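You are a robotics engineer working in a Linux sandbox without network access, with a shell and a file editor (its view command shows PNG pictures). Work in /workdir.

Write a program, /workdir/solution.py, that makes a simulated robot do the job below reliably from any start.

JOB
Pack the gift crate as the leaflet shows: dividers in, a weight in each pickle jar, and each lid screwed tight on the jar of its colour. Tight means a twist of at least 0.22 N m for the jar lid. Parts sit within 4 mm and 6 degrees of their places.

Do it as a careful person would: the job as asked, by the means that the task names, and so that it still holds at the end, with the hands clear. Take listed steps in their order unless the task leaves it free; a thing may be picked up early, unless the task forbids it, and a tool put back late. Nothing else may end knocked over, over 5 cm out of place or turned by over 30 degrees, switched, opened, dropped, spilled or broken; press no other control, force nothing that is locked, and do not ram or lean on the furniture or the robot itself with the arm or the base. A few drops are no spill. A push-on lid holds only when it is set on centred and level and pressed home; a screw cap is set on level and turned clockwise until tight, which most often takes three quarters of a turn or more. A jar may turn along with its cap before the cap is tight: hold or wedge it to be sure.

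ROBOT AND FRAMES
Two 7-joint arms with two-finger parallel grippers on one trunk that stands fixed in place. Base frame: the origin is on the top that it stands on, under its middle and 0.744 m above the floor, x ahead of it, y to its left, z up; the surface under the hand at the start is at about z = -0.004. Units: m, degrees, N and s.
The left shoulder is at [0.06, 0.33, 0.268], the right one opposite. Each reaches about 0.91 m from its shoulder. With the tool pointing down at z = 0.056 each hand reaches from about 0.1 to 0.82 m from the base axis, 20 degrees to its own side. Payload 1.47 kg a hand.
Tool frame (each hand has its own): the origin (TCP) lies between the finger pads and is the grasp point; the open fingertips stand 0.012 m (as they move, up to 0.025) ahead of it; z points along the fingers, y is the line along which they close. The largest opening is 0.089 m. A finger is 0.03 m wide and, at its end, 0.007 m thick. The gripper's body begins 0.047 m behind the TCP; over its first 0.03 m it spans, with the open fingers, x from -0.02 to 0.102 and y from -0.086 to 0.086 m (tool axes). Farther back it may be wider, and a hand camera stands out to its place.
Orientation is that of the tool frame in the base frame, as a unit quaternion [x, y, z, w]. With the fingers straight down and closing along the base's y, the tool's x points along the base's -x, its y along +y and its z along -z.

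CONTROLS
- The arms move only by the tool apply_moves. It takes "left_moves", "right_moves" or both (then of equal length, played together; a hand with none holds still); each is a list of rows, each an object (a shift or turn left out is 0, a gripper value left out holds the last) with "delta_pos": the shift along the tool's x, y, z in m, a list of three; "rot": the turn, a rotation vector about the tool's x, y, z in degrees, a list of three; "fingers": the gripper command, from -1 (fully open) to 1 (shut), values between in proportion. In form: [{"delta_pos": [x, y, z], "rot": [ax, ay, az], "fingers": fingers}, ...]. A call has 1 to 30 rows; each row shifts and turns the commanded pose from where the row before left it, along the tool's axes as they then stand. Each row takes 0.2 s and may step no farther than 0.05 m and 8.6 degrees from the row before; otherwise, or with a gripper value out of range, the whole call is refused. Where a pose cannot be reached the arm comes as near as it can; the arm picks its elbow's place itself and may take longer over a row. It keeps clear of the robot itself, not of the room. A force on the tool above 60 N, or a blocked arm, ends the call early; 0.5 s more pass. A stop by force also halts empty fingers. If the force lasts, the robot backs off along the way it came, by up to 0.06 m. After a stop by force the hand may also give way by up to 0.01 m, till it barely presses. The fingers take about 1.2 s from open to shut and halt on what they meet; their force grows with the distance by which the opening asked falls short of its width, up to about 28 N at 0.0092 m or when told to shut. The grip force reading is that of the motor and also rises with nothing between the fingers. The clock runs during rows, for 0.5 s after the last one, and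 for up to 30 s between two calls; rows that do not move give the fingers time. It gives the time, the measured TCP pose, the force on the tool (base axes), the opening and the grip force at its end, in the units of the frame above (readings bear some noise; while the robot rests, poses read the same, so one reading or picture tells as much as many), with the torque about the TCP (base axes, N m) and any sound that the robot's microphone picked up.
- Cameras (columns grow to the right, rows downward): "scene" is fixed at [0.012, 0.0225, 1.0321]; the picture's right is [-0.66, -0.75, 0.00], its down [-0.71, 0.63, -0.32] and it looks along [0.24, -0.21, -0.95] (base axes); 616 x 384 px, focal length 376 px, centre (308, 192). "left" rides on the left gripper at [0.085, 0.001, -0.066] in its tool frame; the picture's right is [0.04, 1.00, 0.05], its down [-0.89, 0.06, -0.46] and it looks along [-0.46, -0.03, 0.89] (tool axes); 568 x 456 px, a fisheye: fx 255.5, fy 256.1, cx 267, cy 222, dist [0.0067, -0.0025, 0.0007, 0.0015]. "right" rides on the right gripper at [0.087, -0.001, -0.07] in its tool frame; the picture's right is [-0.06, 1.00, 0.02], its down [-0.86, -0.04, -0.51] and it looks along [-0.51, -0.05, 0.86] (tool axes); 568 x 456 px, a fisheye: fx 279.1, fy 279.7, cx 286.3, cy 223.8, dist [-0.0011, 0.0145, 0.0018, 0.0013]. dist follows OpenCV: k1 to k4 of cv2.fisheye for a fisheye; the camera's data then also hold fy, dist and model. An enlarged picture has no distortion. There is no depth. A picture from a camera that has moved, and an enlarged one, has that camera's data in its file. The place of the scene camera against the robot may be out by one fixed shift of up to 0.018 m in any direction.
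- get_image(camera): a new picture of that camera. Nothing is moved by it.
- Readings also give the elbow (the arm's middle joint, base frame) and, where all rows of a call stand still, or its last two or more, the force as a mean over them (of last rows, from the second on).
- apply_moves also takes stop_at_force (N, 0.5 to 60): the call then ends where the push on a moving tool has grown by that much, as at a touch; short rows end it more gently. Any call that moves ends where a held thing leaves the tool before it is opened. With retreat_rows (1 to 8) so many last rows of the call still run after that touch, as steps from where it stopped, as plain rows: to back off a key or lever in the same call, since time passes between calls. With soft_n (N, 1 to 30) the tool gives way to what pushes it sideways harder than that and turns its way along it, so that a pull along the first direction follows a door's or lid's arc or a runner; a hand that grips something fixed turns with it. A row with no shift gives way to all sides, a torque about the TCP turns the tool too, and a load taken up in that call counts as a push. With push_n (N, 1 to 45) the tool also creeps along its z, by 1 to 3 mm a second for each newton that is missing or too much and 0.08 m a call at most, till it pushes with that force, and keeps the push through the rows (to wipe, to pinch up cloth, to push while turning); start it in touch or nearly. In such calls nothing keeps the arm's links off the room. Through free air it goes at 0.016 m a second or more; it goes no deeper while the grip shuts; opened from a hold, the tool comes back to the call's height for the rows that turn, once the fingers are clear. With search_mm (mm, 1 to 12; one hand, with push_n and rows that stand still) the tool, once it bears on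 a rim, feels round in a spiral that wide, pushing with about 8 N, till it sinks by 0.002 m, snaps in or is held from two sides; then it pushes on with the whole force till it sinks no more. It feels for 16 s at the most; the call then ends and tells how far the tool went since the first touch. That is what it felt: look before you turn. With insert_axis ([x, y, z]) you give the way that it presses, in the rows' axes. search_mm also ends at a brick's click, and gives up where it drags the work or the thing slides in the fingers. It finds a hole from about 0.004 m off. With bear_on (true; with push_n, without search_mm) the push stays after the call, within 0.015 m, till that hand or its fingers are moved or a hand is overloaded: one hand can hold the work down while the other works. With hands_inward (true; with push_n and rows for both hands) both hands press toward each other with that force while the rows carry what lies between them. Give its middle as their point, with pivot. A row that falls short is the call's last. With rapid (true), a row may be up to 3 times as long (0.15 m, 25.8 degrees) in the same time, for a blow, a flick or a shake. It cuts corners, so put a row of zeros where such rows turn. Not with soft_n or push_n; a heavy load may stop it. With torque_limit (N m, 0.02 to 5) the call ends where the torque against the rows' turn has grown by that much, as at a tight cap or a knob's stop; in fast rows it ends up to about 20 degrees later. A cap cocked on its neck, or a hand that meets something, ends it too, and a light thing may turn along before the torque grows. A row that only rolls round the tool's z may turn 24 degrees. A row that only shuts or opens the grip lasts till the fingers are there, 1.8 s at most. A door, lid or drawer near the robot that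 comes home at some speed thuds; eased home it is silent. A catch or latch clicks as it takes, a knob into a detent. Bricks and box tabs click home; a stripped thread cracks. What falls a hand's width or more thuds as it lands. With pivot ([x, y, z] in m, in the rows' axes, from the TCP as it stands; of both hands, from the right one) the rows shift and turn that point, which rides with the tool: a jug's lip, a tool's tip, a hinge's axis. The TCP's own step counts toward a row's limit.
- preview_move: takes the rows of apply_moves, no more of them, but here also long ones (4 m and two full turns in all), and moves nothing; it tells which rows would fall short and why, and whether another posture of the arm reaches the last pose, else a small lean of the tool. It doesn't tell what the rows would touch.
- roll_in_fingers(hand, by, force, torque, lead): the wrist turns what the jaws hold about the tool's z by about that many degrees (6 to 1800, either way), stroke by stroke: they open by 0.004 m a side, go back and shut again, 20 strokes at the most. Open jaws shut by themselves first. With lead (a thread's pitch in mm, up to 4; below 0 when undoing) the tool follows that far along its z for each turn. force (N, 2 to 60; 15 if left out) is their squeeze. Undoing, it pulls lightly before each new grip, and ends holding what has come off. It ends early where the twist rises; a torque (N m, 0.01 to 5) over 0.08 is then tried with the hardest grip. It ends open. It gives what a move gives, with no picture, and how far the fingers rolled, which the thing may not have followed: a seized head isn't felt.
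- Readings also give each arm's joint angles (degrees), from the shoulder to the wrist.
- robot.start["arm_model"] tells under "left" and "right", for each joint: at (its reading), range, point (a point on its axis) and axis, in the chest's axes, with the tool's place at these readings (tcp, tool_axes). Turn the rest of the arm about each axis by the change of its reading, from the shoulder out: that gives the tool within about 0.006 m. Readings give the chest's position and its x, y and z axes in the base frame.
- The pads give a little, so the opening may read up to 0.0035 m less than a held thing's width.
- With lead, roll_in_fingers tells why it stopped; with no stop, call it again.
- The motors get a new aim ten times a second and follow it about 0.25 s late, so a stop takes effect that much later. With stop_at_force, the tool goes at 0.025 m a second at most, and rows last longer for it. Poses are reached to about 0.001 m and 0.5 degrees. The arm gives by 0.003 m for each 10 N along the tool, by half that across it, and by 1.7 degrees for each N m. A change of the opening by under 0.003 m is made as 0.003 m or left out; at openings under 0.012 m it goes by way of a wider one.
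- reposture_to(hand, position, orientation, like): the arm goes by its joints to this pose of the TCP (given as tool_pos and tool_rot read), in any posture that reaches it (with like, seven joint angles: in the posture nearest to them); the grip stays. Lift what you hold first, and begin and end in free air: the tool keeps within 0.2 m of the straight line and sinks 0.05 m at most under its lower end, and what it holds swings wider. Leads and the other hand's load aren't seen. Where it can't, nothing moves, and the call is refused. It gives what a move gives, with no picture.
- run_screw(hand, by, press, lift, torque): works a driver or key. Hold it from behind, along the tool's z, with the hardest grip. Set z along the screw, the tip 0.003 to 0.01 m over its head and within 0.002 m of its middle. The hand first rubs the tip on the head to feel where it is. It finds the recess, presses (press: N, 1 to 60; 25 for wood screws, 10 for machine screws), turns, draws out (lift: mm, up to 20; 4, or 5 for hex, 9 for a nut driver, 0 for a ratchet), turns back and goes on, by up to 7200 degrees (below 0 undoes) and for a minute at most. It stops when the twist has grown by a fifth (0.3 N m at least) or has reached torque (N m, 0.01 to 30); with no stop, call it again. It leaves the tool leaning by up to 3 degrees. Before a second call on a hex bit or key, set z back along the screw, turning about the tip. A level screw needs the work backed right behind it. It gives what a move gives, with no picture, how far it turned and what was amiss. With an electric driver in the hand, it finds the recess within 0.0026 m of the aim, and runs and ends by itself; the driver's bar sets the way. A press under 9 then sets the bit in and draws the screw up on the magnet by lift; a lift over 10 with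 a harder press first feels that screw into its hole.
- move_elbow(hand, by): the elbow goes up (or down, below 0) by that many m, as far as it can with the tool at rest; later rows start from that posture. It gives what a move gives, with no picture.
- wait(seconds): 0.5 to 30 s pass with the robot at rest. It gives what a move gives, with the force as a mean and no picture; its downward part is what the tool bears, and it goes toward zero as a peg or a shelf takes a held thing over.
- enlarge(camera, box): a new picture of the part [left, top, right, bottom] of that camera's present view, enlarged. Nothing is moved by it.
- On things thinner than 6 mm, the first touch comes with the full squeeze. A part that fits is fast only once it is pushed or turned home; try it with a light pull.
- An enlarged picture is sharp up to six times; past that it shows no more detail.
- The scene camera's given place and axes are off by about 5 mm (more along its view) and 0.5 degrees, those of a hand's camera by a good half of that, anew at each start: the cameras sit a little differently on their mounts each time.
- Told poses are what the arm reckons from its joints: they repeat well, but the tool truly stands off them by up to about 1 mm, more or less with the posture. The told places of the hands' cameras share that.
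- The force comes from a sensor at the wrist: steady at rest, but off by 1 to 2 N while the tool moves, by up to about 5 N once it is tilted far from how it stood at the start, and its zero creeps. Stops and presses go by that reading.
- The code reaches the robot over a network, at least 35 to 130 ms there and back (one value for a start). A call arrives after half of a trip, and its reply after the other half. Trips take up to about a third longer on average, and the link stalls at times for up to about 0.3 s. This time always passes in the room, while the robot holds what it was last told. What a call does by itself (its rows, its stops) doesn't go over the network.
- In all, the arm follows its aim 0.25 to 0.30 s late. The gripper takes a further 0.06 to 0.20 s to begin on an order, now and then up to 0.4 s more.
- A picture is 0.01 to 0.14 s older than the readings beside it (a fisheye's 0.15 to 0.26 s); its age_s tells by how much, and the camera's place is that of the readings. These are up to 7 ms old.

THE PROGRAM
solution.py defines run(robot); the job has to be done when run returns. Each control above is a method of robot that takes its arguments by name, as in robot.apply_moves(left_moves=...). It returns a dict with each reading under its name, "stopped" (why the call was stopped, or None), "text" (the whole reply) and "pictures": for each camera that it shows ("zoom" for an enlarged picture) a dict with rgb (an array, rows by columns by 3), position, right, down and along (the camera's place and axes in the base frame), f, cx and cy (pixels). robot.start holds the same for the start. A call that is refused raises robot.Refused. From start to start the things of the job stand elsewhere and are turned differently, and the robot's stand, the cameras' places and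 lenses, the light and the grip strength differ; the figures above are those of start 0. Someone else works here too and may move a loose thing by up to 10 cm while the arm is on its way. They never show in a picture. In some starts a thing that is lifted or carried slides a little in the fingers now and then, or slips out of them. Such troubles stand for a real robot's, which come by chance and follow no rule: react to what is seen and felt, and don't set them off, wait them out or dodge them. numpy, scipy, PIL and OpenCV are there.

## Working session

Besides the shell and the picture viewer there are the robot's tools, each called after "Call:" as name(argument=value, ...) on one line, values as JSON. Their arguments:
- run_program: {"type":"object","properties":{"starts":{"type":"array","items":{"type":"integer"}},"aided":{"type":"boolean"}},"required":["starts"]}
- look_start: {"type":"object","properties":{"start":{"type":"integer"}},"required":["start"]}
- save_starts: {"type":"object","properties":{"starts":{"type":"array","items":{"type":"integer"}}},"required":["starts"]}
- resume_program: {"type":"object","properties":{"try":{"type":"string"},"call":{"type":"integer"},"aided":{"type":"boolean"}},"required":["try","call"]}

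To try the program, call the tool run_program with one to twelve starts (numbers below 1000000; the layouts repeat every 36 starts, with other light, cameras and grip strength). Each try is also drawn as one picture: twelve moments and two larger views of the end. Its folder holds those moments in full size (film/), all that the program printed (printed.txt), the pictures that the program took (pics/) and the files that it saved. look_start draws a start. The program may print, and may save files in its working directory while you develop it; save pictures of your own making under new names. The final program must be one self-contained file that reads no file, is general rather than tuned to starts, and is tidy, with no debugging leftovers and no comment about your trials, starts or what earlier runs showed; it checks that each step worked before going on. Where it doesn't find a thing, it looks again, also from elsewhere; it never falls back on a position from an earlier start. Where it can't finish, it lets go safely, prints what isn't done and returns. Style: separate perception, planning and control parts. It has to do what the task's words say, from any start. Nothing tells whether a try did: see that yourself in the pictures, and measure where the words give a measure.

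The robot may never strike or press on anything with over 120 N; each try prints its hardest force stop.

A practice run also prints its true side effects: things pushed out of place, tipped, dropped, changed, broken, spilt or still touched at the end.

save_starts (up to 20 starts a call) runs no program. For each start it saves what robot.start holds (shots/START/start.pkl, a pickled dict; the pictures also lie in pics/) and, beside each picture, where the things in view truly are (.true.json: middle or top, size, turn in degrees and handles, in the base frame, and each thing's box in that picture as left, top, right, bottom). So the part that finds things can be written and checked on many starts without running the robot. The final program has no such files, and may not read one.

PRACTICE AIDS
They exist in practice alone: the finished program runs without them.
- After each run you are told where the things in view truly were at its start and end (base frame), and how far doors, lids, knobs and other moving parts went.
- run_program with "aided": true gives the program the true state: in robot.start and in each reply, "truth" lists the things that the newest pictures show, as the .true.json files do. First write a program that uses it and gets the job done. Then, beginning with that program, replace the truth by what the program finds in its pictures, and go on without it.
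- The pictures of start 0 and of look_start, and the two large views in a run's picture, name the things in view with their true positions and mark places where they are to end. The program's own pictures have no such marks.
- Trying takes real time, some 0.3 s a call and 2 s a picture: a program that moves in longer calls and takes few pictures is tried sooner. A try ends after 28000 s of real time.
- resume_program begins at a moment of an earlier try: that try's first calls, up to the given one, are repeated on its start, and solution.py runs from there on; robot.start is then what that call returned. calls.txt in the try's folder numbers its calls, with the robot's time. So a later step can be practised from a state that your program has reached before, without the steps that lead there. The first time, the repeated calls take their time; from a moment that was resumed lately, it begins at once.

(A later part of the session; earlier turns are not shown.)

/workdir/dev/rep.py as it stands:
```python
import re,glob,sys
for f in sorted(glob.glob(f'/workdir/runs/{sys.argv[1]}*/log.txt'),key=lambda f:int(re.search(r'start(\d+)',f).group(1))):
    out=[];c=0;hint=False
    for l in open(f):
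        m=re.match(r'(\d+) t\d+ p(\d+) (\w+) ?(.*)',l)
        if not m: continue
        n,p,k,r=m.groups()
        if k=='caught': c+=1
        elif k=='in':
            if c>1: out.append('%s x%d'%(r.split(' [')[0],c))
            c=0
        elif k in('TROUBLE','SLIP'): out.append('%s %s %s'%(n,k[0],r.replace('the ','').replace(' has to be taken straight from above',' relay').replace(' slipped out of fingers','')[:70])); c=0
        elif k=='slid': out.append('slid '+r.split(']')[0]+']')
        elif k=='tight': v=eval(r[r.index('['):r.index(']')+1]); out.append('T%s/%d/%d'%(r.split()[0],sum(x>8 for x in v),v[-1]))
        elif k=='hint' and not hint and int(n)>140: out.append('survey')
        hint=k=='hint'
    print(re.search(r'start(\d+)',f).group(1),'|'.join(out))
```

Call:
run_program(starts=[147,148,149,150,152,153,162,164,169,172,174,176], aided=false)

```text
start 147: the program ran to its end; ended at 1737 s after 1013 calls; force stops 0; side effects: none; picture: runs/023_start147/film.png
truly, at the start (base frame, m): long divider middle [0.467, -0.092, 0.026], turned 92.0 degrees; short divider middle [0.425, -0.094, 0.026], turned 92.0 degrees; lime pickle jar middle [0.26, -0.252, 0.045], turned -80.0 degrees; pickle weight middle [0.217, 0.0, 0.012], turned -83.0 degrees; chilli pickle jar middle [0.352, -0.266, 0.045], turned -128.0 degrees; pickle weight middle [0.254, -0.306, 0.012], turned -158.0 degrees; mango pickle jar middle [0.188, 0.084, 0.045], turned -103.0 degrees; pickle weight middle [0.349, 0.195, 0.012], turned -156.0 degrees; garlic pickle jar middle [0.297, 0.02, 0.045], turned 29.0 degrees; pickle weight middle [0.274, -0.417, 0.012], turned 109.0 degrees; jar lid middle [0.34, 0.255, 0.01], turned 127.0 degrees;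 jar lid middle [0.452, 0.159, 0.01], turned -157.0 degrees; jar lid middle [0.41, -0.329, 0.01], turned -75.0 degrees; jar lid middle [0.475, -0.425, 0.01], turned -164.0 degrees; pickle crate leaflet middle [0.6, -0.086, 0.123], turned -88.0 degrees; gift crate middle [0.314, -0.098, 0.025], turned -88.0 degrees
truly, at the end (base frame, m): long divider middle [0.316, -0.095, 0.032], turned 90.0 degrees; short divider middle [0.317, -0.095, 0.032], turned 0.0 degrees; lime pickle jar middle [0.345, -0.067, 0.05], turned -90.0 degrees; pickle weight middle [0.286, -0.126, 0.081], turned -38.0 degrees; chilli pickle jar middle [0.287, -0.125, 0.05], turned -90.0 degrees; mango pickle jar middle [0.288, -0.067, 0.05], turned -2.0 degrees; pickle weight middle [0.346, -0.066, 0.081], turned 106.0 degrees; garlic pickle jar middle [0.345, -0.123, 0.05], turned -4.0 degrees; pickle weight middle [0.287, -0.066, 0.081], turned -147.0 degrees; jar lid middle [0.345, -0.067, 0.088], turned 145.0 degrees; jar lid middle [0.287, -0.125, 0.088], turned 132.0 degrees; jar lid middle [0.288, -0.067, 0.088], turned 16.0 degrees; jar lid middle [0.345, -0.123, 0.088], turned -60.0 degrees; striped towel middle [0.299, -0.634, 0.013], its own corners [[0.291, -0.577, -0.007], [0.2, -0.718, -0.006], [0.409, -0.707, -0.006], [0.261, -0.57, 0.04]], 24% lying open; checked napkin middle [0.25, 0.497, 0.005], its own corners [[0.291, 0.553, -0.009], [0.332, 0.454, 0.018], [0.249, 0.341, -0.009], [0.14, 0.586, -0.008]], 39% lying open
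The crate is packed and all lids are tight.

start 148: the program ran to its end; ended at 1640 s after 996 calls; force stops 0; side effects: none; picture: runs/023_start148/film.png
truly, at the start (base frame, m): long divider middle [0.421, -0.056, 0.029], turned -95.0 degrees; short divider middle [0.444, -0.075, 0.029], turned -91.0 degrees; garlic pickle jar middle [0.308, 0.163, 0.047], turned 153.0 degrees; pickle weight middle [0.215, 0.116, 0.016], turned 137.0 degrees; mango pickle jar middle [0.401, 0.052, 0.047], turned 55.0 degrees; pickle weight middle [0.232, -0.222, 0.016], turned 147.0 degrees; chilli pickle jar middle [0.197, -0.172, 0.047], turned 163.0 degrees; pickle weight middle [0.328, 0.347, 0.004], turned -149.0 degrees; lime pickle jar middle [0.391, -0.205, 0.047], turned 68.0 degrees; pickle weight middle [0.24, -0.368, 0.016], turned -92.0 degrees; jar lid middle [0.456, 0.314, 0.013], turned 79.0 degrees; jar lid middle [0.452, -0.358, 0.013], turned -118.0 degrees; jar lid middle [0.464, 0.206, 0.013], turned 114.0 degrees; jar lid middle [0.31, -0.393, 0.013], turned 161.0 degrees; pickle crate leaflet middle [0.595, -0.072, 0.127], turned -95.0 degrees; gift crate middle [0.31, -0.046, 0.028], turned -95.0 degrees
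truly, at the end (base frame, m): long divider middle [0.315, -0.049, 0.035], turned -97.0 degrees; short divider middle [0.316, -0.048, 0.035], turned 174.0 degrees; garlic pickle jar middle [0.347, -0.024, 0.053], turned 82.0 degrees; pickle weight middle [0.285, -0.073, 0.083], turned 100.0 degrees; mango pickle jar middle [0.285, -0.074, 0.053], turned -8.0 degrees; pickle weight middle [0.346, -0.024, 0.083], turned 126.0 degrees; chilli pickle jar middle [0.291, -0.017, 0.053], turned 171.0 degrees; pickle weight middle [0.29, -0.016, 0.083], turned 109.0 degrees; lime pickle jar middle [0.341, -0.08, 0.053], turned 79.0 degrees; pickle weight middle [0.342, -0.08, 0.083], turned -19.0 degrees; jar lid middle [0.347, -0.024, 0.091], turned 136.0 degrees; jar lid middle [0.285, -0.074, 0.091], turned -46.0 degrees; jar lid middle [0.291, -0.017, 0.091], turned 95.0 degrees; jar lid middle [0.341, -0.08, 0.091], turned -130.0 degrees; striped towel middle [0.225, -0.576, 0.016], its own corners [[0.225, -0.518, -0.003], [0.117, -0.646, -0.003], [0.325, -0.663, -0.003], [0.196, -0.508, 0.044]], 24% lying open; checked napkin middle [0.325, 0.552, 0.008], its own corners [[0.373, 0.602, -0.005], [0.401, 0.499, 0.021], [0.304, 0.398, -0.005], [0.227, 0.655, -0.005]], 39% lying open
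The crate is packed and all lids are tight.

start 149: the program ran to its end; ended at 1725 s after 1035 calls; force stops 0; side effects: none; picture: runs/023_start149/film.png
truly, at the start (base frame, m): long divider middle [0.496, 0.025, 0.032], turned 94.0 degrees; short divider middle [0.457, 0.022, 0.032], turned 94.0 degrees; mango pickle jar middle [0.246, 0.192, 0.05], turned 97.0 degrees; pickle weight middle [0.302, 0.221, 0.019], turned 159.0 degrees; chilli pickle jar middle [0.253, -0.108, 0.05], turned 10.0 degrees; pickle weight middle [0.303, -0.191, 0.019], turned -101.0 degrees; lime pickle jar middle [0.372, -0.122, 0.05], turned -70.0 degrees; pickle weight middle [0.318, 0.315, 0.019], turned -64.0 degrees; garlic pickle jar middle [0.316, 0.159, 0.05], turned 125.0 degrees; pickle weight middle [0.299, -0.349, 0.019], turned -72.0 degrees; jar lid middle [0.522, -0.241, 0.016], turned 26.0 degrees; jar lid middle [0.452, 0.263, 0.016], turned 106.0 degrees; jar lid middle [0.388, 0.36, 0.016], turned 156.0 degrees; jar lid middle [0.373, -0.248, 0.016], turned 180.0 degrees; gift crate middle [0.35, 0.015, 0.031], turned -86.0 degrees; pickle crate board middle [0.359, 0.015, 0.01], turned -86.0 degrees
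truly, at the end (base frame, m): long divider middle [0.355, 0.013, 0.037], turned 92.0 degrees; short divider middle [0.355, 0.014, 0.037], turned -178.0 degrees; mango pickle jar middle [0.381, 0.041, 0.055], turned 90.0 degrees; pickle weight middle [0.327, -0.016, 0.085], turned 101.0 degrees; chilli pickle jar middle [0.328, -0.016, 0.055], turned 2.0 degrees; pickle weight middle [0.328, 0.04, 0.085], turned -31.0 degrees; lime pickle jar middle [0.328, 0.039, 0.055], turned -88.0 degrees; pickle weight middle [0.382, 0.04, 0.085], turned -158.0 degrees; garlic pickle jar middle [0.382, -0.011, 0.055], turned -178.0 degrees; pickle weight middle [0.383, -0.011, 0.085], turned -69.0 degrees; jar lid middle [0.381, 0.041, 0.092], turned 81.0 degrees; jar lid middle [0.328, -0.016, 0.092], turned 177.0 degrees; jar lid middle [0.328, 0.039, 0.092], turned -149.0 degrees; jar lid middle [0.382, -0.011, 0.092], turned -49.0 degrees; checked napkin middle [0.267, 0.607, 0.012], its own corners [[0.306, 0.665, -0.002], [0.351, 0.568, 0.025], [0.271, 0.452, -0.002], [0.154, 0.693, -0.001]], 39% lying open; striped towel middle [0.352, -0.521, 0.02], its own corners [[0.342, -0.465, 0.0], [0.256, -0.609, 0.001], [0.464, -0.591, 0.001], [0.312, -0.459, 0.047]], 24% lying open
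The crate is packed and all lids are tight.

start 150: the program ran to its end; ended at 574 s after 312 calls; force stops 0; side effects: none; picture: runs/023_start150/film.png
truly, at the start (base frame, m): long divider middle [0.471, 0.006, 0.031], turned 89.0 degrees; short divider middle [0.446, 0.03, 0.031], turned -85.0 degrees; lime pickle jar middle [0.393, 0.161, 0.05], turned -36.0 degrees; pickle weight middle [0.267, 0.249, 0.018], turned 37.0 degrees; mango pickle jar middle [0.248, 0.161, 0.05], turned -91.0 degrees; pickle weight middle [0.208, -0.148, 0.018], turned 44.0 degrees; chilli pickle jar middle [0.36, -0.145, 0.05], turned -18.0 degrees; pickle weight middle [0.489, 0.306, 0.018], turned -24.0 degrees; garlic pickle jar middle [0.279, -0.199, 0.05], turned 8.0 degrees; pickle weight middle [0.226, -0.344, 0.018], turned 160.0 degrees; jar lid middle [0.481, -0.346, 0.012], turned -69.0 degrees; jar lid middle [0.352, -0.228, 0.015], turned -172.0 degrees; jar lid middle [0.292, 0.365, 0.015], turned -155.0 degrees; jar lid middle [0.481, 0.382, 0.011], turned 168.0 degrees; pickle crate leaflet middle [0.615, -0.022, 0.129], turned -91.0 degrees; gift crate middle [0.324, 0.009, 0.03], turned -91.0 degrees
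truly, at the end (base frame, m): long divider middle [0.501, 0.005, 0.01], turned 89.0 degrees; short divider middle [0.446, 0.03, 0.031], turned -85.0 degrees; lime pickle jar middle [0.393, 0.161, 0.05], turned -36.0 degrees; pickle weight middle [0.267, 0.249, 0.018], turned 37.0 degrees; mango pickle jar middle [0.248, 0.161, 0.05], turned -91.0 degrees; pickle weight middle [0.208, -0.148, 0.018], turned 44.0 degrees; chilli pickle jar middle [0.36, -0.145, 0.05], turned -18.0 degrees; pickle weight middle [0.489, 0.306, 0.018], turned -24.0 degrees; garlic pickle jar middle [0.279, -0.199, 0.05], turned 8.0 degrees; pickle weight middle [0.226, -0.344, 0.018], turned 160.0 degrees; jar lid middle [0.481, -0.346, 0.012], turned -69.0 degrees; jar lid middle [0.352, -0.228, 0.015], turned -172.0 degrees; jar lid middle [0.292, 0.365, 0.015], turned -155.0 degrees; jar lid middle [0.481, 0.382, 0.011], turned 168.0 degrees; checked napkin middle [0.3, 0.607, 0.01], its own corners [[0.345, 0.661, -0.003], [0.379, 0.559, 0.023], [0.289, 0.452, -0.003], [0.196, 0.704, -0.003]], 39% lying open; striped towel middle [0.273, -0.524, 0.019], its own corners [[0.269, -0.467, -0.001], [0.169, -0.602, -0.001], [0.378, -0.605, -0.001], [0.239, -0.458, 0.046]], 24% lying open
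Gave up: no loose long divider was found. Not done: long divider, short divider, green jar, yellow jar, red jar, purple jar, weight for the green jar, weight for the yellow jar, weight for the red jar, weight for the purple jar, green lid for the green jar, yellow lid for the yellow jar, red lid for the red jar, purple lid for the purple jar.

start 152: the program ran to its end; ended at 1991 s after 1183 calls; force stops 0; side effects: none; picture: runs/023_start152/film.png
truly, at the start (base frame, m): long divider middle [0.483, 0.094, 0.033], turned 95.0 degrees; short divider middle [0.441, 0.09, 0.033], turned 95.0 degrees; chilli pickle jar middle [0.244, 0.203, 0.05], turned -161.0 degrees; pickle weight middle [0.206, 0.255, 0.02], turned 120.0 degrees; garlic pickle jar middle [0.39, 0.2, 0.05], turned -22.0 degrees; pickle weight middle [0.327, -0.051, 0.02], turned -110.0 degrees; mango pickle jar middle [0.477, -0.091, 0.05], turned -20.0 degrees; pickle weight middle [0.311, 0.39, 0.02], turned -162.0 degrees; lime pickle jar middle [0.239, -0.07, 0.05], turned 60.0 degrees; pickle weight middle [0.304, -0.231, 0.02], turned 163.0 degrees; jar lid middle [0.485, -0.271, 0.017], turned -39.0 degrees; jar lid middle [0.491, 0.357, 0.015], turned -132.0 degrees; jar lid middle [0.392, -0.285, 0.017], turned -114.0 degrees; jar lid middle [0.381, 0.414, 0.017], turned 53.0 degrees; pickle crate leaflet middle [0.616, 0.098, 0.132], turned -86.0 degrees; gift crate middle [0.326, 0.081, 0.032], turned -85.0 degrees
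truly, at the end (base frame, m): long divider middle [0.33, 0.084, 0.038], turned 92.0 degrees; short divider middle [0.331, 0.084, 0.038], turned -178.0 degrees; chilli pickle jar middle [0.359, 0.114, 0.056], turned -180.0 degrees; pickle weight middle [0.3, 0.11, 0.085], turned 65.0 degrees; garlic pickle jar middle [0.301, 0.053, 0.056], turned -88.0 degrees; pickle weight middle [0.359, 0.056, 0.085], turned -24.0 degrees; mango pickle jar middle [0.3, 0.112, 0.056], turned 0.0 degrees; pickle weight middle [0.3, 0.052, 0.085], turned 100.0 degrees; lime pickle jar middle [0.36, 0.056, 0.056], turned -2.0 degrees; pickle weight middle [0.36, 0.114, 0.085], turned -120.0 degrees; jar lid middle [0.359, 0.114, 0.092], turned -28.0 degrees; jar lid middle [0.301, 0.053, 0.092], turned 73.0 degrees; jar lid middle [0.3, 0.112, 0.092], turned -103.0 degrees; jar lid middle [0.36, 0.056, 0.092], turned -119.0 degrees; checked napkin middle [0.24, 0.673, 0.013], its own corners [[0.279, 0.731, 0.0], [0.324, 0.634, 0.026], [0.245, 0.518, 0.0], [0.127, 0.759, 0.0]], 39% lying open; striped towel middle [0.332, -0.455, 0.021], its own corners [[0.322, -0.398, 0.002], [0.237, -0.543, 0.002], [0.445, -0.524, 0.002], [0.291, -0.393, 0.049]], 24% lying open
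The crate is packed and all lids are tight.

start 153: the program ran to its end; ended at 1345 s after 881 calls; force stops 0; side effects: jar weight4 was dropped, not set down; picture: runs/023_start153/film.png
truly, at the start (base frame, m): long divider middle [0.422, 0.069, 0.033], turned 87.0 degrees; short divider middle [0.461, 0.075, 0.033], turned 84.0 degrees; mango pickle jar middle [0.446, -0.133, 0.051], turned 116.0 degrees; pickle weight middle [0.22, 0.282, 0.02], turned -171.0 degrees; garlic pickle jar middle [0.395, 0.199, 0.051], turned 151.0 degrees; pickle weight middle [0.285, -0.062, 0.02], turned 146.0 degrees; lime pickle jar middle [0.281, 0.177, 0.051], turned -157.0 degrees; pickle weight middle [0.468, 0.406, 0.02], turned 47.0 degrees; chilli pickle jar middle [0.236, -0.14, 0.051], turned -123.0 degrees; pickle weight middle [0.267, -0.276, 0.02], turned 60.0 degrees; jar lid middle [0.507, -0.273, 0.017], turned 115.0 degrees; jar lid middle [0.394, 0.449, 0.006], turned 77.0 degrees; jar lid middle [0.364, -0.265, 0.017], turned 122.0 degrees; jar lid middle [0.43, 0.329, 0.017], turned -40.0 degrees; pickle crate leaflet middle [0.619, 0.128, 0.132], turned -89.0 degrees; gift crate middle [0.33, 0.06, 0.032], turned -88.0 degrees
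truly, at the end (base frame, m): long divider middle [0.33, 0.058, 0.038], turned 92.0 degrees; short divider middle [0.33, 0.058, 0.038], turned -178.0 degrees; mango pickle jar middle [0.357, 0.086, 0.056], turned -178.0 degrees; pickle weight middle [0.302, 0.031, 0.085], turned 136.0 degrees; garlic pickle jar middle [0.303, 0.031, 0.056], turned 92.0 degrees; pickle weight middle [0.355, 0.087, 0.085], turned -120.0 degrees; lime pickle jar middle [0.302, 0.084, 0.056], turned -178.0 degrees; pickle weight middle [0.302, 0.083, 0.085], turned -60.0 degrees; chilli pickle jar middle [0.358, 0.032, 0.056], turned -88.0 degrees; pickle weight middle [0.352, -0.205, 0.021], turned -87.0 degrees; jar lid middle [0.507, -0.273, 0.017], turned 115.0 degrees; jar lid middle [0.394, 0.449, 0.006], turned 77.0 degrees; jar lid middle [0.364, -0.265, 0.017], turned 122.0 degrees; jar lid middle [0.43, 0.329, 0.017], turned -40.0 degrees; checked napkin middle [0.272, 0.656, 0.013], its own corners [[0.315, 0.712, 0.0], [0.354, 0.613, 0.026], [0.27, 0.5, 0.0], [0.164, 0.747, 0.0]], 39% lying open; striped towel middle [0.309, -0.475, 0.021], its own corners [[0.302, -0.419, 0.001], [0.209, -0.558, 0.002], [0.418, -0.55, 0.002], [0.272, -0.411, 0.048]], 24% lying open
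Gave up: no loose weight was found. Not done: weight for the red jar, yellow lid for the yellow jar, purple lid for the purple jar, green lid for the green jar, red lid for the red jar.

start 162: the program ran to its end; ended at 1603 s after 986 calls; force stops 0; side effects: none; picture: runs/023_start162/film.png
truly, at the start (base frame, m): long divider middle [0.461, -0.023, 0.032], turned 88.0 degrees; short divider middle [0.49, -0.026, 0.032], turned 88.0 degrees; chilli pickle jar middle [0.452, -0.133, 0.05], turned 80.0 degrees; pickle weight middle [0.311, 0.215, 0.019], turned 116.0 degrees; lime pickle jar middle [0.43, 0.151, 0.05], turned -85.0 degrees; pickle weight middle [0.211, -0.171, 0.019], turned -103.0 degrees; garlic pickle jar middle [0.268, 0.143, 0.05], turned 77.0 degrees; pickle weight middle [0.482, 0.342, 0.019], turned -33.0 degrees; mango pickle jar middle [0.299, -0.215, 0.05], turned -88.0 degrees; pickle weight middle [0.28, -0.307, 0.019], turned 24.0 degrees; jar lid middle [0.478, -0.293, 0.017], turned 44.0 degrees; jar lid middle [0.402, 0.307, 0.017], turned 170.0 degrees; jar lid middle [0.458, 0.241, 0.017], turned 161.0 degrees; jar lid middle [0.37, -0.315, 0.017], turned 15.0 degrees; gift crate middle [0.333, -0.022, 0.031], turned -92.0 degrees; pickle crate board middle [0.343, -0.022, 0.011], turned -92.0 degrees
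truly, at the end (base frame, m): long divider middle [0.333, -0.022, 0.038], turned 86.0 degrees; short divider middle [0.334, -0.021, 0.038], turned -3.0 degrees; chilli pickle jar middle [0.364, 0.006, 0.055], turned 85.0 degrees; pickle weight middle [0.3, -0.05, 0.084], turned 54.0 degrees; lime pickle jar middle [0.301, -0.049, 0.055], turned -93.0 degrees; pickle weight middle [0.364, 0.006, 0.084], turned -31.0 degrees; garlic pickle jar middle [0.306, 0.009, 0.055], turned 84.0 degrees; pickle weight middle [0.307, 0.008, 0.084], turned -127.0 degrees; mango pickle jar middle [0.36, -0.052, 0.055], turned -98.0 degrees; pickle weight middle [0.361, -0.052, 0.084], turned 45.0 degrees; jar lid middle [0.364, 0.006, 0.091], turned 80.0 degrees; jar lid middle [0.301, -0.049, 0.091], turned 118.0 degrees; jar lid middle [0.306, 0.009, 0.091], turned -150.0 degrees; jar lid middle [0.36, -0.052, 0.091], turned 137.0 degrees; striped towel middle [0.281, -0.555, 0.021], its own corners [[0.277, -0.498, 0.001], [0.177, -0.632, 0.001], [0.386, -0.636, 0.002], [0.247, -0.489, 0.048]], 24% lying open; checked napkin middle [0.31, 0.577, 0.013], its own corners [[0.356, 0.63, -0.001], [0.39, 0.529, 0.026], [0.299, 0.421, -0.001], [0.207, 0.674, 0.0]], 39% lying open
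The crate is packed and all lids are tight.

start 164: the program ran to its end; ended at 1778 s after 1025 calls; force stops 0; side effects: none; picture: runs/023_start164/film.png
truly, at the start (base frame, m): long divider middle [0.424, -0.002, 0.024], turned 93.0 degrees; short divider middle [0.452, -0.01, 0.024], turned 90.0 degrees; chilli pickle jar middle [0.416, -0.226, 0.042], turned -30.0 degrees; pickle weight middle [0.284, 0.197, 0.011], turned 54.0 degrees; garlic pickle jar middle [0.289, -0.14, 0.042], turned 92.0 degrees; pickle weight middle [0.3, -0.232, 0.011], turned 19.0 degrees; mango pickle jar middle [0.211, 0.167, 0.042], turned -168.0 degrees; pickle weight middle [0.302, 0.258, 0.011], turned 104.0 degrees; lime pickle jar middle [0.359, 0.175, 0.042], turned -159.0 degrees; pickle weight middle [0.237, -0.248, 0.011], turned -90.0 degrees; jar lid middle [0.392, -0.298, 0.009], turned 154.0 degrees; jar lid middle [0.276, 0.36, 0.009], turned -47.0 degrees; jar lid middle [0.496, -0.263, 0.009], turned 6.0 degrees; jar lid middle [0.418, 0.34, 0.009], turned 77.0 degrees; gift crate middle [0.315, -0.007, 0.023], turned -87.0 degrees; pickle crate leaflet middle [0.602, 0.008, 0.123], turned -87.0 degrees
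truly, at the end (base frame, m): long divider middle [0.316, -0.008, 0.03], turned 89.0 degrees; short divider middle [0.317, -0.008, 0.03], turned 0.0 degrees; chilli pickle jar middle [0.345, 0.019, 0.047], turned -2.0 degrees; pickle weight middle [0.287, -0.036, 0.076], turned -9.0 degrees; garlic pickle jar middle [0.289, -0.037, 0.047], turned 88.0 degrees; pickle weight middle [0.29, 0.02, 0.076], turned 97.0 degrees; mango pickle jar middle [0.289, 0.02, 0.047], turned -93.0 degrees; pickle weight middle [0.344, 0.02, 0.076], turned 26.0 degrees; lime pickle jar middle [0.344, -0.036, 0.047], turned 175.0 degrees; pickle weight middle [0.345, -0.036, 0.076], turned -91.0 degrees; jar lid middle [0.345, 0.019, 0.084], turned 127.0 degrees; jar lid middle [0.289, -0.037, 0.084], turned -161.0 degrees; jar lid middle [0.289, 0.02, 0.084], turned 100.0 degrees; jar lid middle [0.344, -0.036, 0.084], turned -42.0 degrees; striped towel middle [0.302, -0.542, 0.013], its own corners [[0.293, -0.486, -0.007], [0.203, -0.627, -0.007], [0.412, -0.615, -0.007], [0.263, -0.479, 0.04]], 24% lying open; checked napkin middle [0.249, 0.589, 0.004], its own corners [[0.291, 0.645, -0.009], [0.332, 0.546, 0.017], [0.249, 0.433, -0.009], [0.139, 0.678, -0.009]], 39% lying open
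The crate is packed and all lids are tight.

start 169: the program ran to its end; ended at 1781 s after 1058 calls; force stops 0; side effects: none; picture: runs/023_start169/film.png
truly, at the start (base frame, m): long divider middle [0.453, 0.026, 0.028], turned -83.0 degrees; short divider middle [0.473, 0.043, 0.028], turned -88.0 degrees; chilli pickle jar middle [0.395, -0.1, 0.047], turned 127.0 degrees; pickle weight middle [0.249, 0.225, 0.015], turned 125.0 degrees; garlic pickle jar middle [0.402, 0.165, 0.047], turned -30.0 degrees; pickle weight middle [0.288, -0.19, 0.015], turned 137.0 degrees; lime pickle jar middle [0.221, 0.107, 0.047], turned 139.0 degrees; pickle weight middle [0.351, 0.347, 0.015], turned 143.0 degrees; mango pickle jar middle [0.255, -0.142, 0.047], turned 60.0 degrees; pickle weight middle [0.334, -0.381, 0.003], turned 174.0 degrees; jar lid middle [0.436, 0.336, 0.012], turned -115.0 degrees; jar lid middle [0.336, 0.277, 0.012], turned -12.0 degrees; jar lid middle [0.528, -0.359, 0.001], turned 150.0 degrees; jar lid middle [0.496, -0.2, 0.012], turned 107.0 degrees; gift crate middle [0.345, 0.014, 0.027], turned -83.0 degrees; pickle crate board middle [0.355, 0.015, 0.006], turned -83.0 degrees
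truly, at the end (base frame, m): long divider middle [0.347, 0.011, 0.034], turned -85.0 degrees; short divider middle [0.347, 0.011, 0.034], turned 5.0 degrees; chilli pickle jar middle [0.371, 0.041, 0.052], turned 95.0 degrees; pickle weight middle [0.316, 0.036, 0.082], turned 140.0 degrees; garlic pickle jar middle [0.323, -0.02, 0.052], turned -85.0 degrees; pickle weight middle [0.371, 0.043, 0.082], turned 112.0 degrees; lime pickle jar middle [0.317, 0.036, 0.052], turned -177.0 degrees; pickle weight middle [0.377, -0.013, 0.082], turned 54.0 degrees; mango pickle jar middle [0.377, -0.014, 0.052], turned 1.0 degrees; pickle weight middle [0.323, -0.021, 0.082], turned -105.0 degrees; jar lid middle [0.371, 0.041, 0.09], turned -84.0 degrees; jar lid middle [0.323, -0.02, 0.09], turned -28.0 degrees; jar lid middle [0.317, 0.036, 0.09], turned -154.0 degrees; jar lid middle [0.377, -0.014, 0.09], turned 57.0 degrees; checked napkin middle [0.237, 0.602, 0.008], its own corners [[0.274, 0.662, -0.006], [0.322, 0.566, 0.02], [0.248, 0.447, -0.006], [0.12, 0.683, -0.005]], 39% lying open; striped towel middle [0.37, -0.522, 0.016], its own corners [[0.358, -0.466, -0.004], [0.278, -0.613, -0.004], [0.486, -0.587, -0.004], [0.327, -0.461, 0.043]], 24% lying open
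The crate is packed and all lids are tight.

start 172: the program ran to its end; ended at 1861 s after 1071 calls; force stops 0; side effects: none; picture: runs/023_start172/film.png
truly, at the start (base frame, m): long divider middle [0.432, 0.102, 0.029], turned 103.0 degrees; short divider middle [0.474, 0.096, 0.029], turned 101.0 degrees; chilli pickle jar middle [0.246, 0.246, 0.048], turned -145.0 degrees; pickle weight middle [0.159, 0.274, 0.015], turned -91.0 degrees; garlic pickle jar middle [0.281, -0.101, 0.048], turned -140.0 degrees; pickle weight middle [0.357, -0.118, 0.015], turned 66.0 degrees; lime pickle jar middle [0.504, -0.016, 0.048], turned 39.0 degrees; pickle weight middle [0.31, 0.326, 0.015], turned 135.0 degrees; mango pickle jar middle [0.426, 0.253, 0.048], turned -61.0 degrees; pickle weight middle [0.328, -0.252, 0.015], turned -50.0 degrees; jar lid middle [0.392, 0.421, 0.013], turned 102.0 degrees; jar lid middle [0.314, 0.397, 0.013], turned -98.0 degrees; jar lid middle [0.553, -0.214, 0.013], turned 110.0 degrees; jar lid middle [0.386, -0.26, 0.013], turned -156.0 degrees; gift crate middle [0.339, 0.085, 0.028], turned -78.0 degrees; pickle crate leaflet middle [0.627, 0.136, 0.126], turned -78.0 degrees
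truly, at the end (base frame, m): long divider middle [0.34, 0.084, 0.035], turned 98.0 degrees; short divider middle [0.34, 0.084, 0.035], turned -172.0 degrees; chilli pickle jar middle [0.364, 0.116, 0.054], turned -172.0 degrees; pickle weight middle [0.37, 0.061, 0.084], turned -152.0 degrees; garlic pickle jar middle [0.317, 0.052, 0.054], turned -174.0 degrees; pickle weight middle [0.317, 0.051, 0.084], turned 47.0 degrees; lime pickle jar middle [0.309, 0.107, 0.054], turned 6.0 degrees; pickle weight middle [0.363, 0.118, 0.084], turned 113.0 degrees; mango pickle jar middle [0.371, 0.061, 0.054], turned -86.0 degrees; pickle weight middle [0.309, 0.106, 0.084], turned 30.0 degrees; jar lid middle [0.364, 0.116, 0.092], turned 44.0 degrees; jar lid middle [0.317, 0.052, 0.092], turned 113.0 degrees; jar lid middle [0.309, 0.107, 0.092], turned 141.0 degrees; jar lid middle [0.371, 0.061, 0.092], turned 141.0 degrees; checked napkin middle [0.181, 0.663, 0.007], its own corners [[0.213, 0.725, -0.006], [0.269, 0.634, 0.02], [0.205, 0.509, -0.006], [0.058, 0.734, -0.006]], 39% lying open; striped towel middle [0.409, -0.446, 0.016], its own corners [[0.392, -0.391, -0.004], [0.325, -0.545, -0.004], [0.529, -0.501, -0.004], [0.361, -0.389, 0.043]], 24% lying open
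The crate is packed and all lids are tight.

start 174: the program ran to its end; ended at 1587 s after 941 calls; force stops 0; side effects: none; picture: runs/023_start174/film.png
truly, at the start (base frame, m): long divider middle [0.506, 0.032, 0.028], turned 94.0 degrees; short divider middle [0.467, 0.03, 0.028], turned 119.0 degrees; garlic pickle jar middle [0.494, 0.225, 0.047], turned 159.0 degrees; pickle weight middle [0.267, 0.19, 0.015], turned -59.0 degrees; lime pickle jar middle [0.257, 0.255, 0.047], turned 24.0 degrees; pickle weight middle [0.322, -0.152, 0.015], turned 121.0 degrees; mango pickle jar middle [0.256, -0.188, 0.047], turned 96.0 degrees; pickle weight middle [0.303, 0.325, 0.015], turned 114.0 degrees; chilli pickle jar middle [0.428, -0.108, 0.047], turned 39.0 degrees; pickle weight middle [0.349, -0.258, 0.015], turned -133.0 degrees; jar lid middle [0.49, 0.332, 0.013], turned 4.0 degrees; jar lid middle [0.429, -0.239, 0.013], turned 137.0 degrees; jar lid middle [0.53, -0.239, 0.013], turned -118.0 degrees; jar lid middle [0.389, 0.355, 0.013], turned -64.0 degrees; gift crate middle [0.36, 0.023, 0.027], turned -86.0 degrees; pickle crate board middle [0.37, 0.024, 0.006], turned -86.0 degrees
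truly, at the end (base frame, m): long divider middle [0.36, 0.025, 0.034], turned 89.0 degrees; short divider middle [0.361, 0.025, 0.034], turned 179.0 degrees; garlic pickle jar middle [0.388, 0.051, 0.052], turned 178.0 degrees; pickle weight middle [0.333, 0.052, 0.082], turned -120.0 degrees; lime pickle jar middle [0.332, -0.004, 0.052], turned -1.0 degrees; pickle weight middle [0.331, -0.005, 0.082], turned -170.0 degrees; mango pickle jar middle [0.334, 0.052, 0.052], turned 87.0 degrees; pickle weight middle [0.387, -0.003, 0.082], turned 20.0 degrees; chilli pickle jar middle [0.387, -0.003, 0.052], turned 85.0 degrees; pickle weight middle [0.387, 0.051, 0.082], turned -62.0 degrees; jar lid middle [0.388, 0.051, 0.089], turned 30.0 degrees; jar lid middle [0.332, -0.004, 0.089], turned -105.0 degrees; jar lid middle [0.334, 0.052, 0.089], turned -108.0 degrees; jar lid middle [0.387, -0.003, 0.089], turned -116.0 degrees; checked napkin middle [0.285, 0.617, 0.008], its own corners [[0.325, 0.674, -0.006], [0.368, 0.576, 0.021], [0.287, 0.461, -0.006], [0.173, 0.704, -0.005]], 39% lying open; striped towel middle [0.355, -0.513, 0.016], its own corners [[0.346, -0.456, -0.004], [0.258, -0.599, -0.003], [0.467, -0.584, -0.003], [0.316, -0.45, 0.043]], 24% lying open
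The crate is packed and all lids are tight.

start 176: the program ran to its end; ended at 1799 s after 1123 calls; force stops 0; side effects: none; picture: runs/023_start176/film.png
truly, at the start (base frame, m): long divider middle [0.461, 0.086, 0.03], turned -101.0 degrees; short divider middle [0.513, 0.082, 0.03], turned -100.0 degrees; mango pickle jar middle [0.487, 0.245, 0.047], turned 13.0 degrees; pickle weight middle [0.335, 0.234, 0.017], turned 19.0 degrees; lime pickle jar middle [0.48, -0.083, 0.047], turned 173.0 degrees; pickle weight middle [0.219, -0.064, 0.017], turned -127.0 degrees; chilli pickle jar middle [0.341, -0.049, 0.047], turned -25.0 degrees; pickle weight middle [0.547, 0.281, 0.017], turned -158.0 degrees; garlic pickle jar middle [0.247, -0.014, 0.047], turned -166.0 degrees; pickle weight middle [0.27, -0.188, 0.017], turned 161.0 degrees; jar lid middle [0.462, -0.168, 0.014], turned -66.0 degrees; jar lid middle [0.463, 0.448, 0.014], turned 154.0 degrees; jar lid middle [0.407, -0.114, 0.014], turned -64.0 degrees; jar lid middle [0.53, 0.4, 0.014], turned 101.0 degrees; gift crate middle [0.371, 0.107, 0.029], turned -100.0 degrees; pickle crate leaflet middle [0.637, 0.059, 0.121], turned -100.0 degrees
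truly, at the end (base frame, m): long divider middle [0.375, 0.11, 0.035], turned -103.0 degrees; short divider middle [0.376, 0.11, 0.035], turned -13.0 degrees; mango pickle jar middle [0.408, 0.129, 0.053], turned -103.0 degrees; pickle weight middle [0.355, 0.141, 0.082], turned 3.0 degrees; lime pickle jar middle [0.342, 0.088, 0.053], turned 167.0 degrees; chilli pickle jar middle [0.356, 0.141, 0.053], turned -14.0 degrees; pickle weight middle [0.395, 0.077, 0.082], turned -159.0 degrees; garlic pickle jar middle [0.396, 0.077, 0.053], turned 163.0 degrees; pickle weight middle [0.41, 0.129, 0.082], turned -150.0 degrees; jar lid middle [0.408, 0.129, 0.089], turned 35.0 degrees; jar lid middle [0.342, 0.088, 0.089], turned 163.0 degrees; jar lid middle [0.356, 0.141, 0.089], turned 22.0 degrees; jar lid middle [0.396, 0.077, 0.089], turned 34.0 degrees; checked napkin middle [0.44, 0.67, 0.01], its own corners [[0.485, 0.709, -0.003], [0.509, 0.617, -0.003], [0.401, 0.592, -0.003], [0.373, 0.777, -0.002]], 33% lying open; striped towel middle [0.257, -0.381, 0.013], its own corners [[0.256, -0.332, -0.001], [0.137, -0.439, -0.001], [0.366, -0.467, -0.001], [0.371, -0.276, -0.001]], 36% lying open
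The crate is packed and all lids are tight.
```

```bash
cd /workdir; python3 dev/rep.py 023 | cut -c1-220 | head -70; wc -l dev/src/*
```

```text
147 347 T yellow jar|347 S yellow jar [188.9 82.6 110.5 77.3 0.00 -0.00]|354 T yellow jar does not sit in its place|480 T weight|480 S weight [343.6 -68.2 117.7 -88.1 -0.08 0.02]|553 T weight relay|T18/5/49|T15/2/51|T15/
148 long divider x2|short divider x2|471 T weight relay|T12/9/39|T14/5/55|T12/8/45|T12/9/45
149 short divider x2|239 T yellow jar is no longer where it was seen|survey|T13/14/49|T13/14/41|T13/2/70|T13/6/67
150 137 T long divider|137 S long divider [470.6 4.97 140.8 88.2 -0.08 -0.08]|144 T long divider does not sit in its place|survey|survey|survey
152 240 T red jar is no longer where it was seen|survey|345 T red jar|345 S red jar [315.8 231.6 166.2 21.8 0.29 -0.29]|351 T red jar does not sit in its place|607 T weight relay|survey|T18/2/69|T18/14/48|T18/15/79|T18/7
153 slid short divider [0.74 0.00 8.04]|253 T short divider does not go into its place|546 T weight relay|548 T weight|548 S weight [366.4 -207.5 137.4 8.20 -0.37 0.03]|554 T weight for yellow jar does not sit in its pla
162 570 T weight relay|T13/10/73|T13/8/76|T16/10/46|T15/4/60
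164 520 T weight relay|T16/6/37|728 T purple lid relay|T18/15/45|T16/7/35|T16/7/30
169 613 T red lid is no longer where it was seen|survey|T17/15/49|T17/12/42|T16/11/46|T18/6/41
172 448 T weight is no longer where it was seen|survey|649 T weight relay|T17/7/37|T17/7/44|T17/7/56|T17/7/51
174 short divider x2|T13/7/60|green lid x3|T13/9/74|T15/6/77|T13/7/46
176 77 T right arm did not get to [ 304. -621.  280.]: stopped in row 26 (right|81 T right arm did not get to [ 304. -621.  280.]: stopped in row 4 (right |survey|317 T yellow jar is no longer where it was seen|survey|sl
  124 dev/src/a_head.py
   71 dev/src/b_view.py
  129 dev/src/c1_fit.py
   63 dev/src/c2_crate.py
  244 dev/src/c3_parts.py
   52 dev/src/c4_leaflet.py
   39 dev/src/d1_reach.py
  107 dev/src/d2_grasp.py
   27 dev/src/d3_steps.py
  174 dev/src/e_control.py
  237 dev/src/f_look.py
  300 dev/src/g_job.py
 1567 total
```

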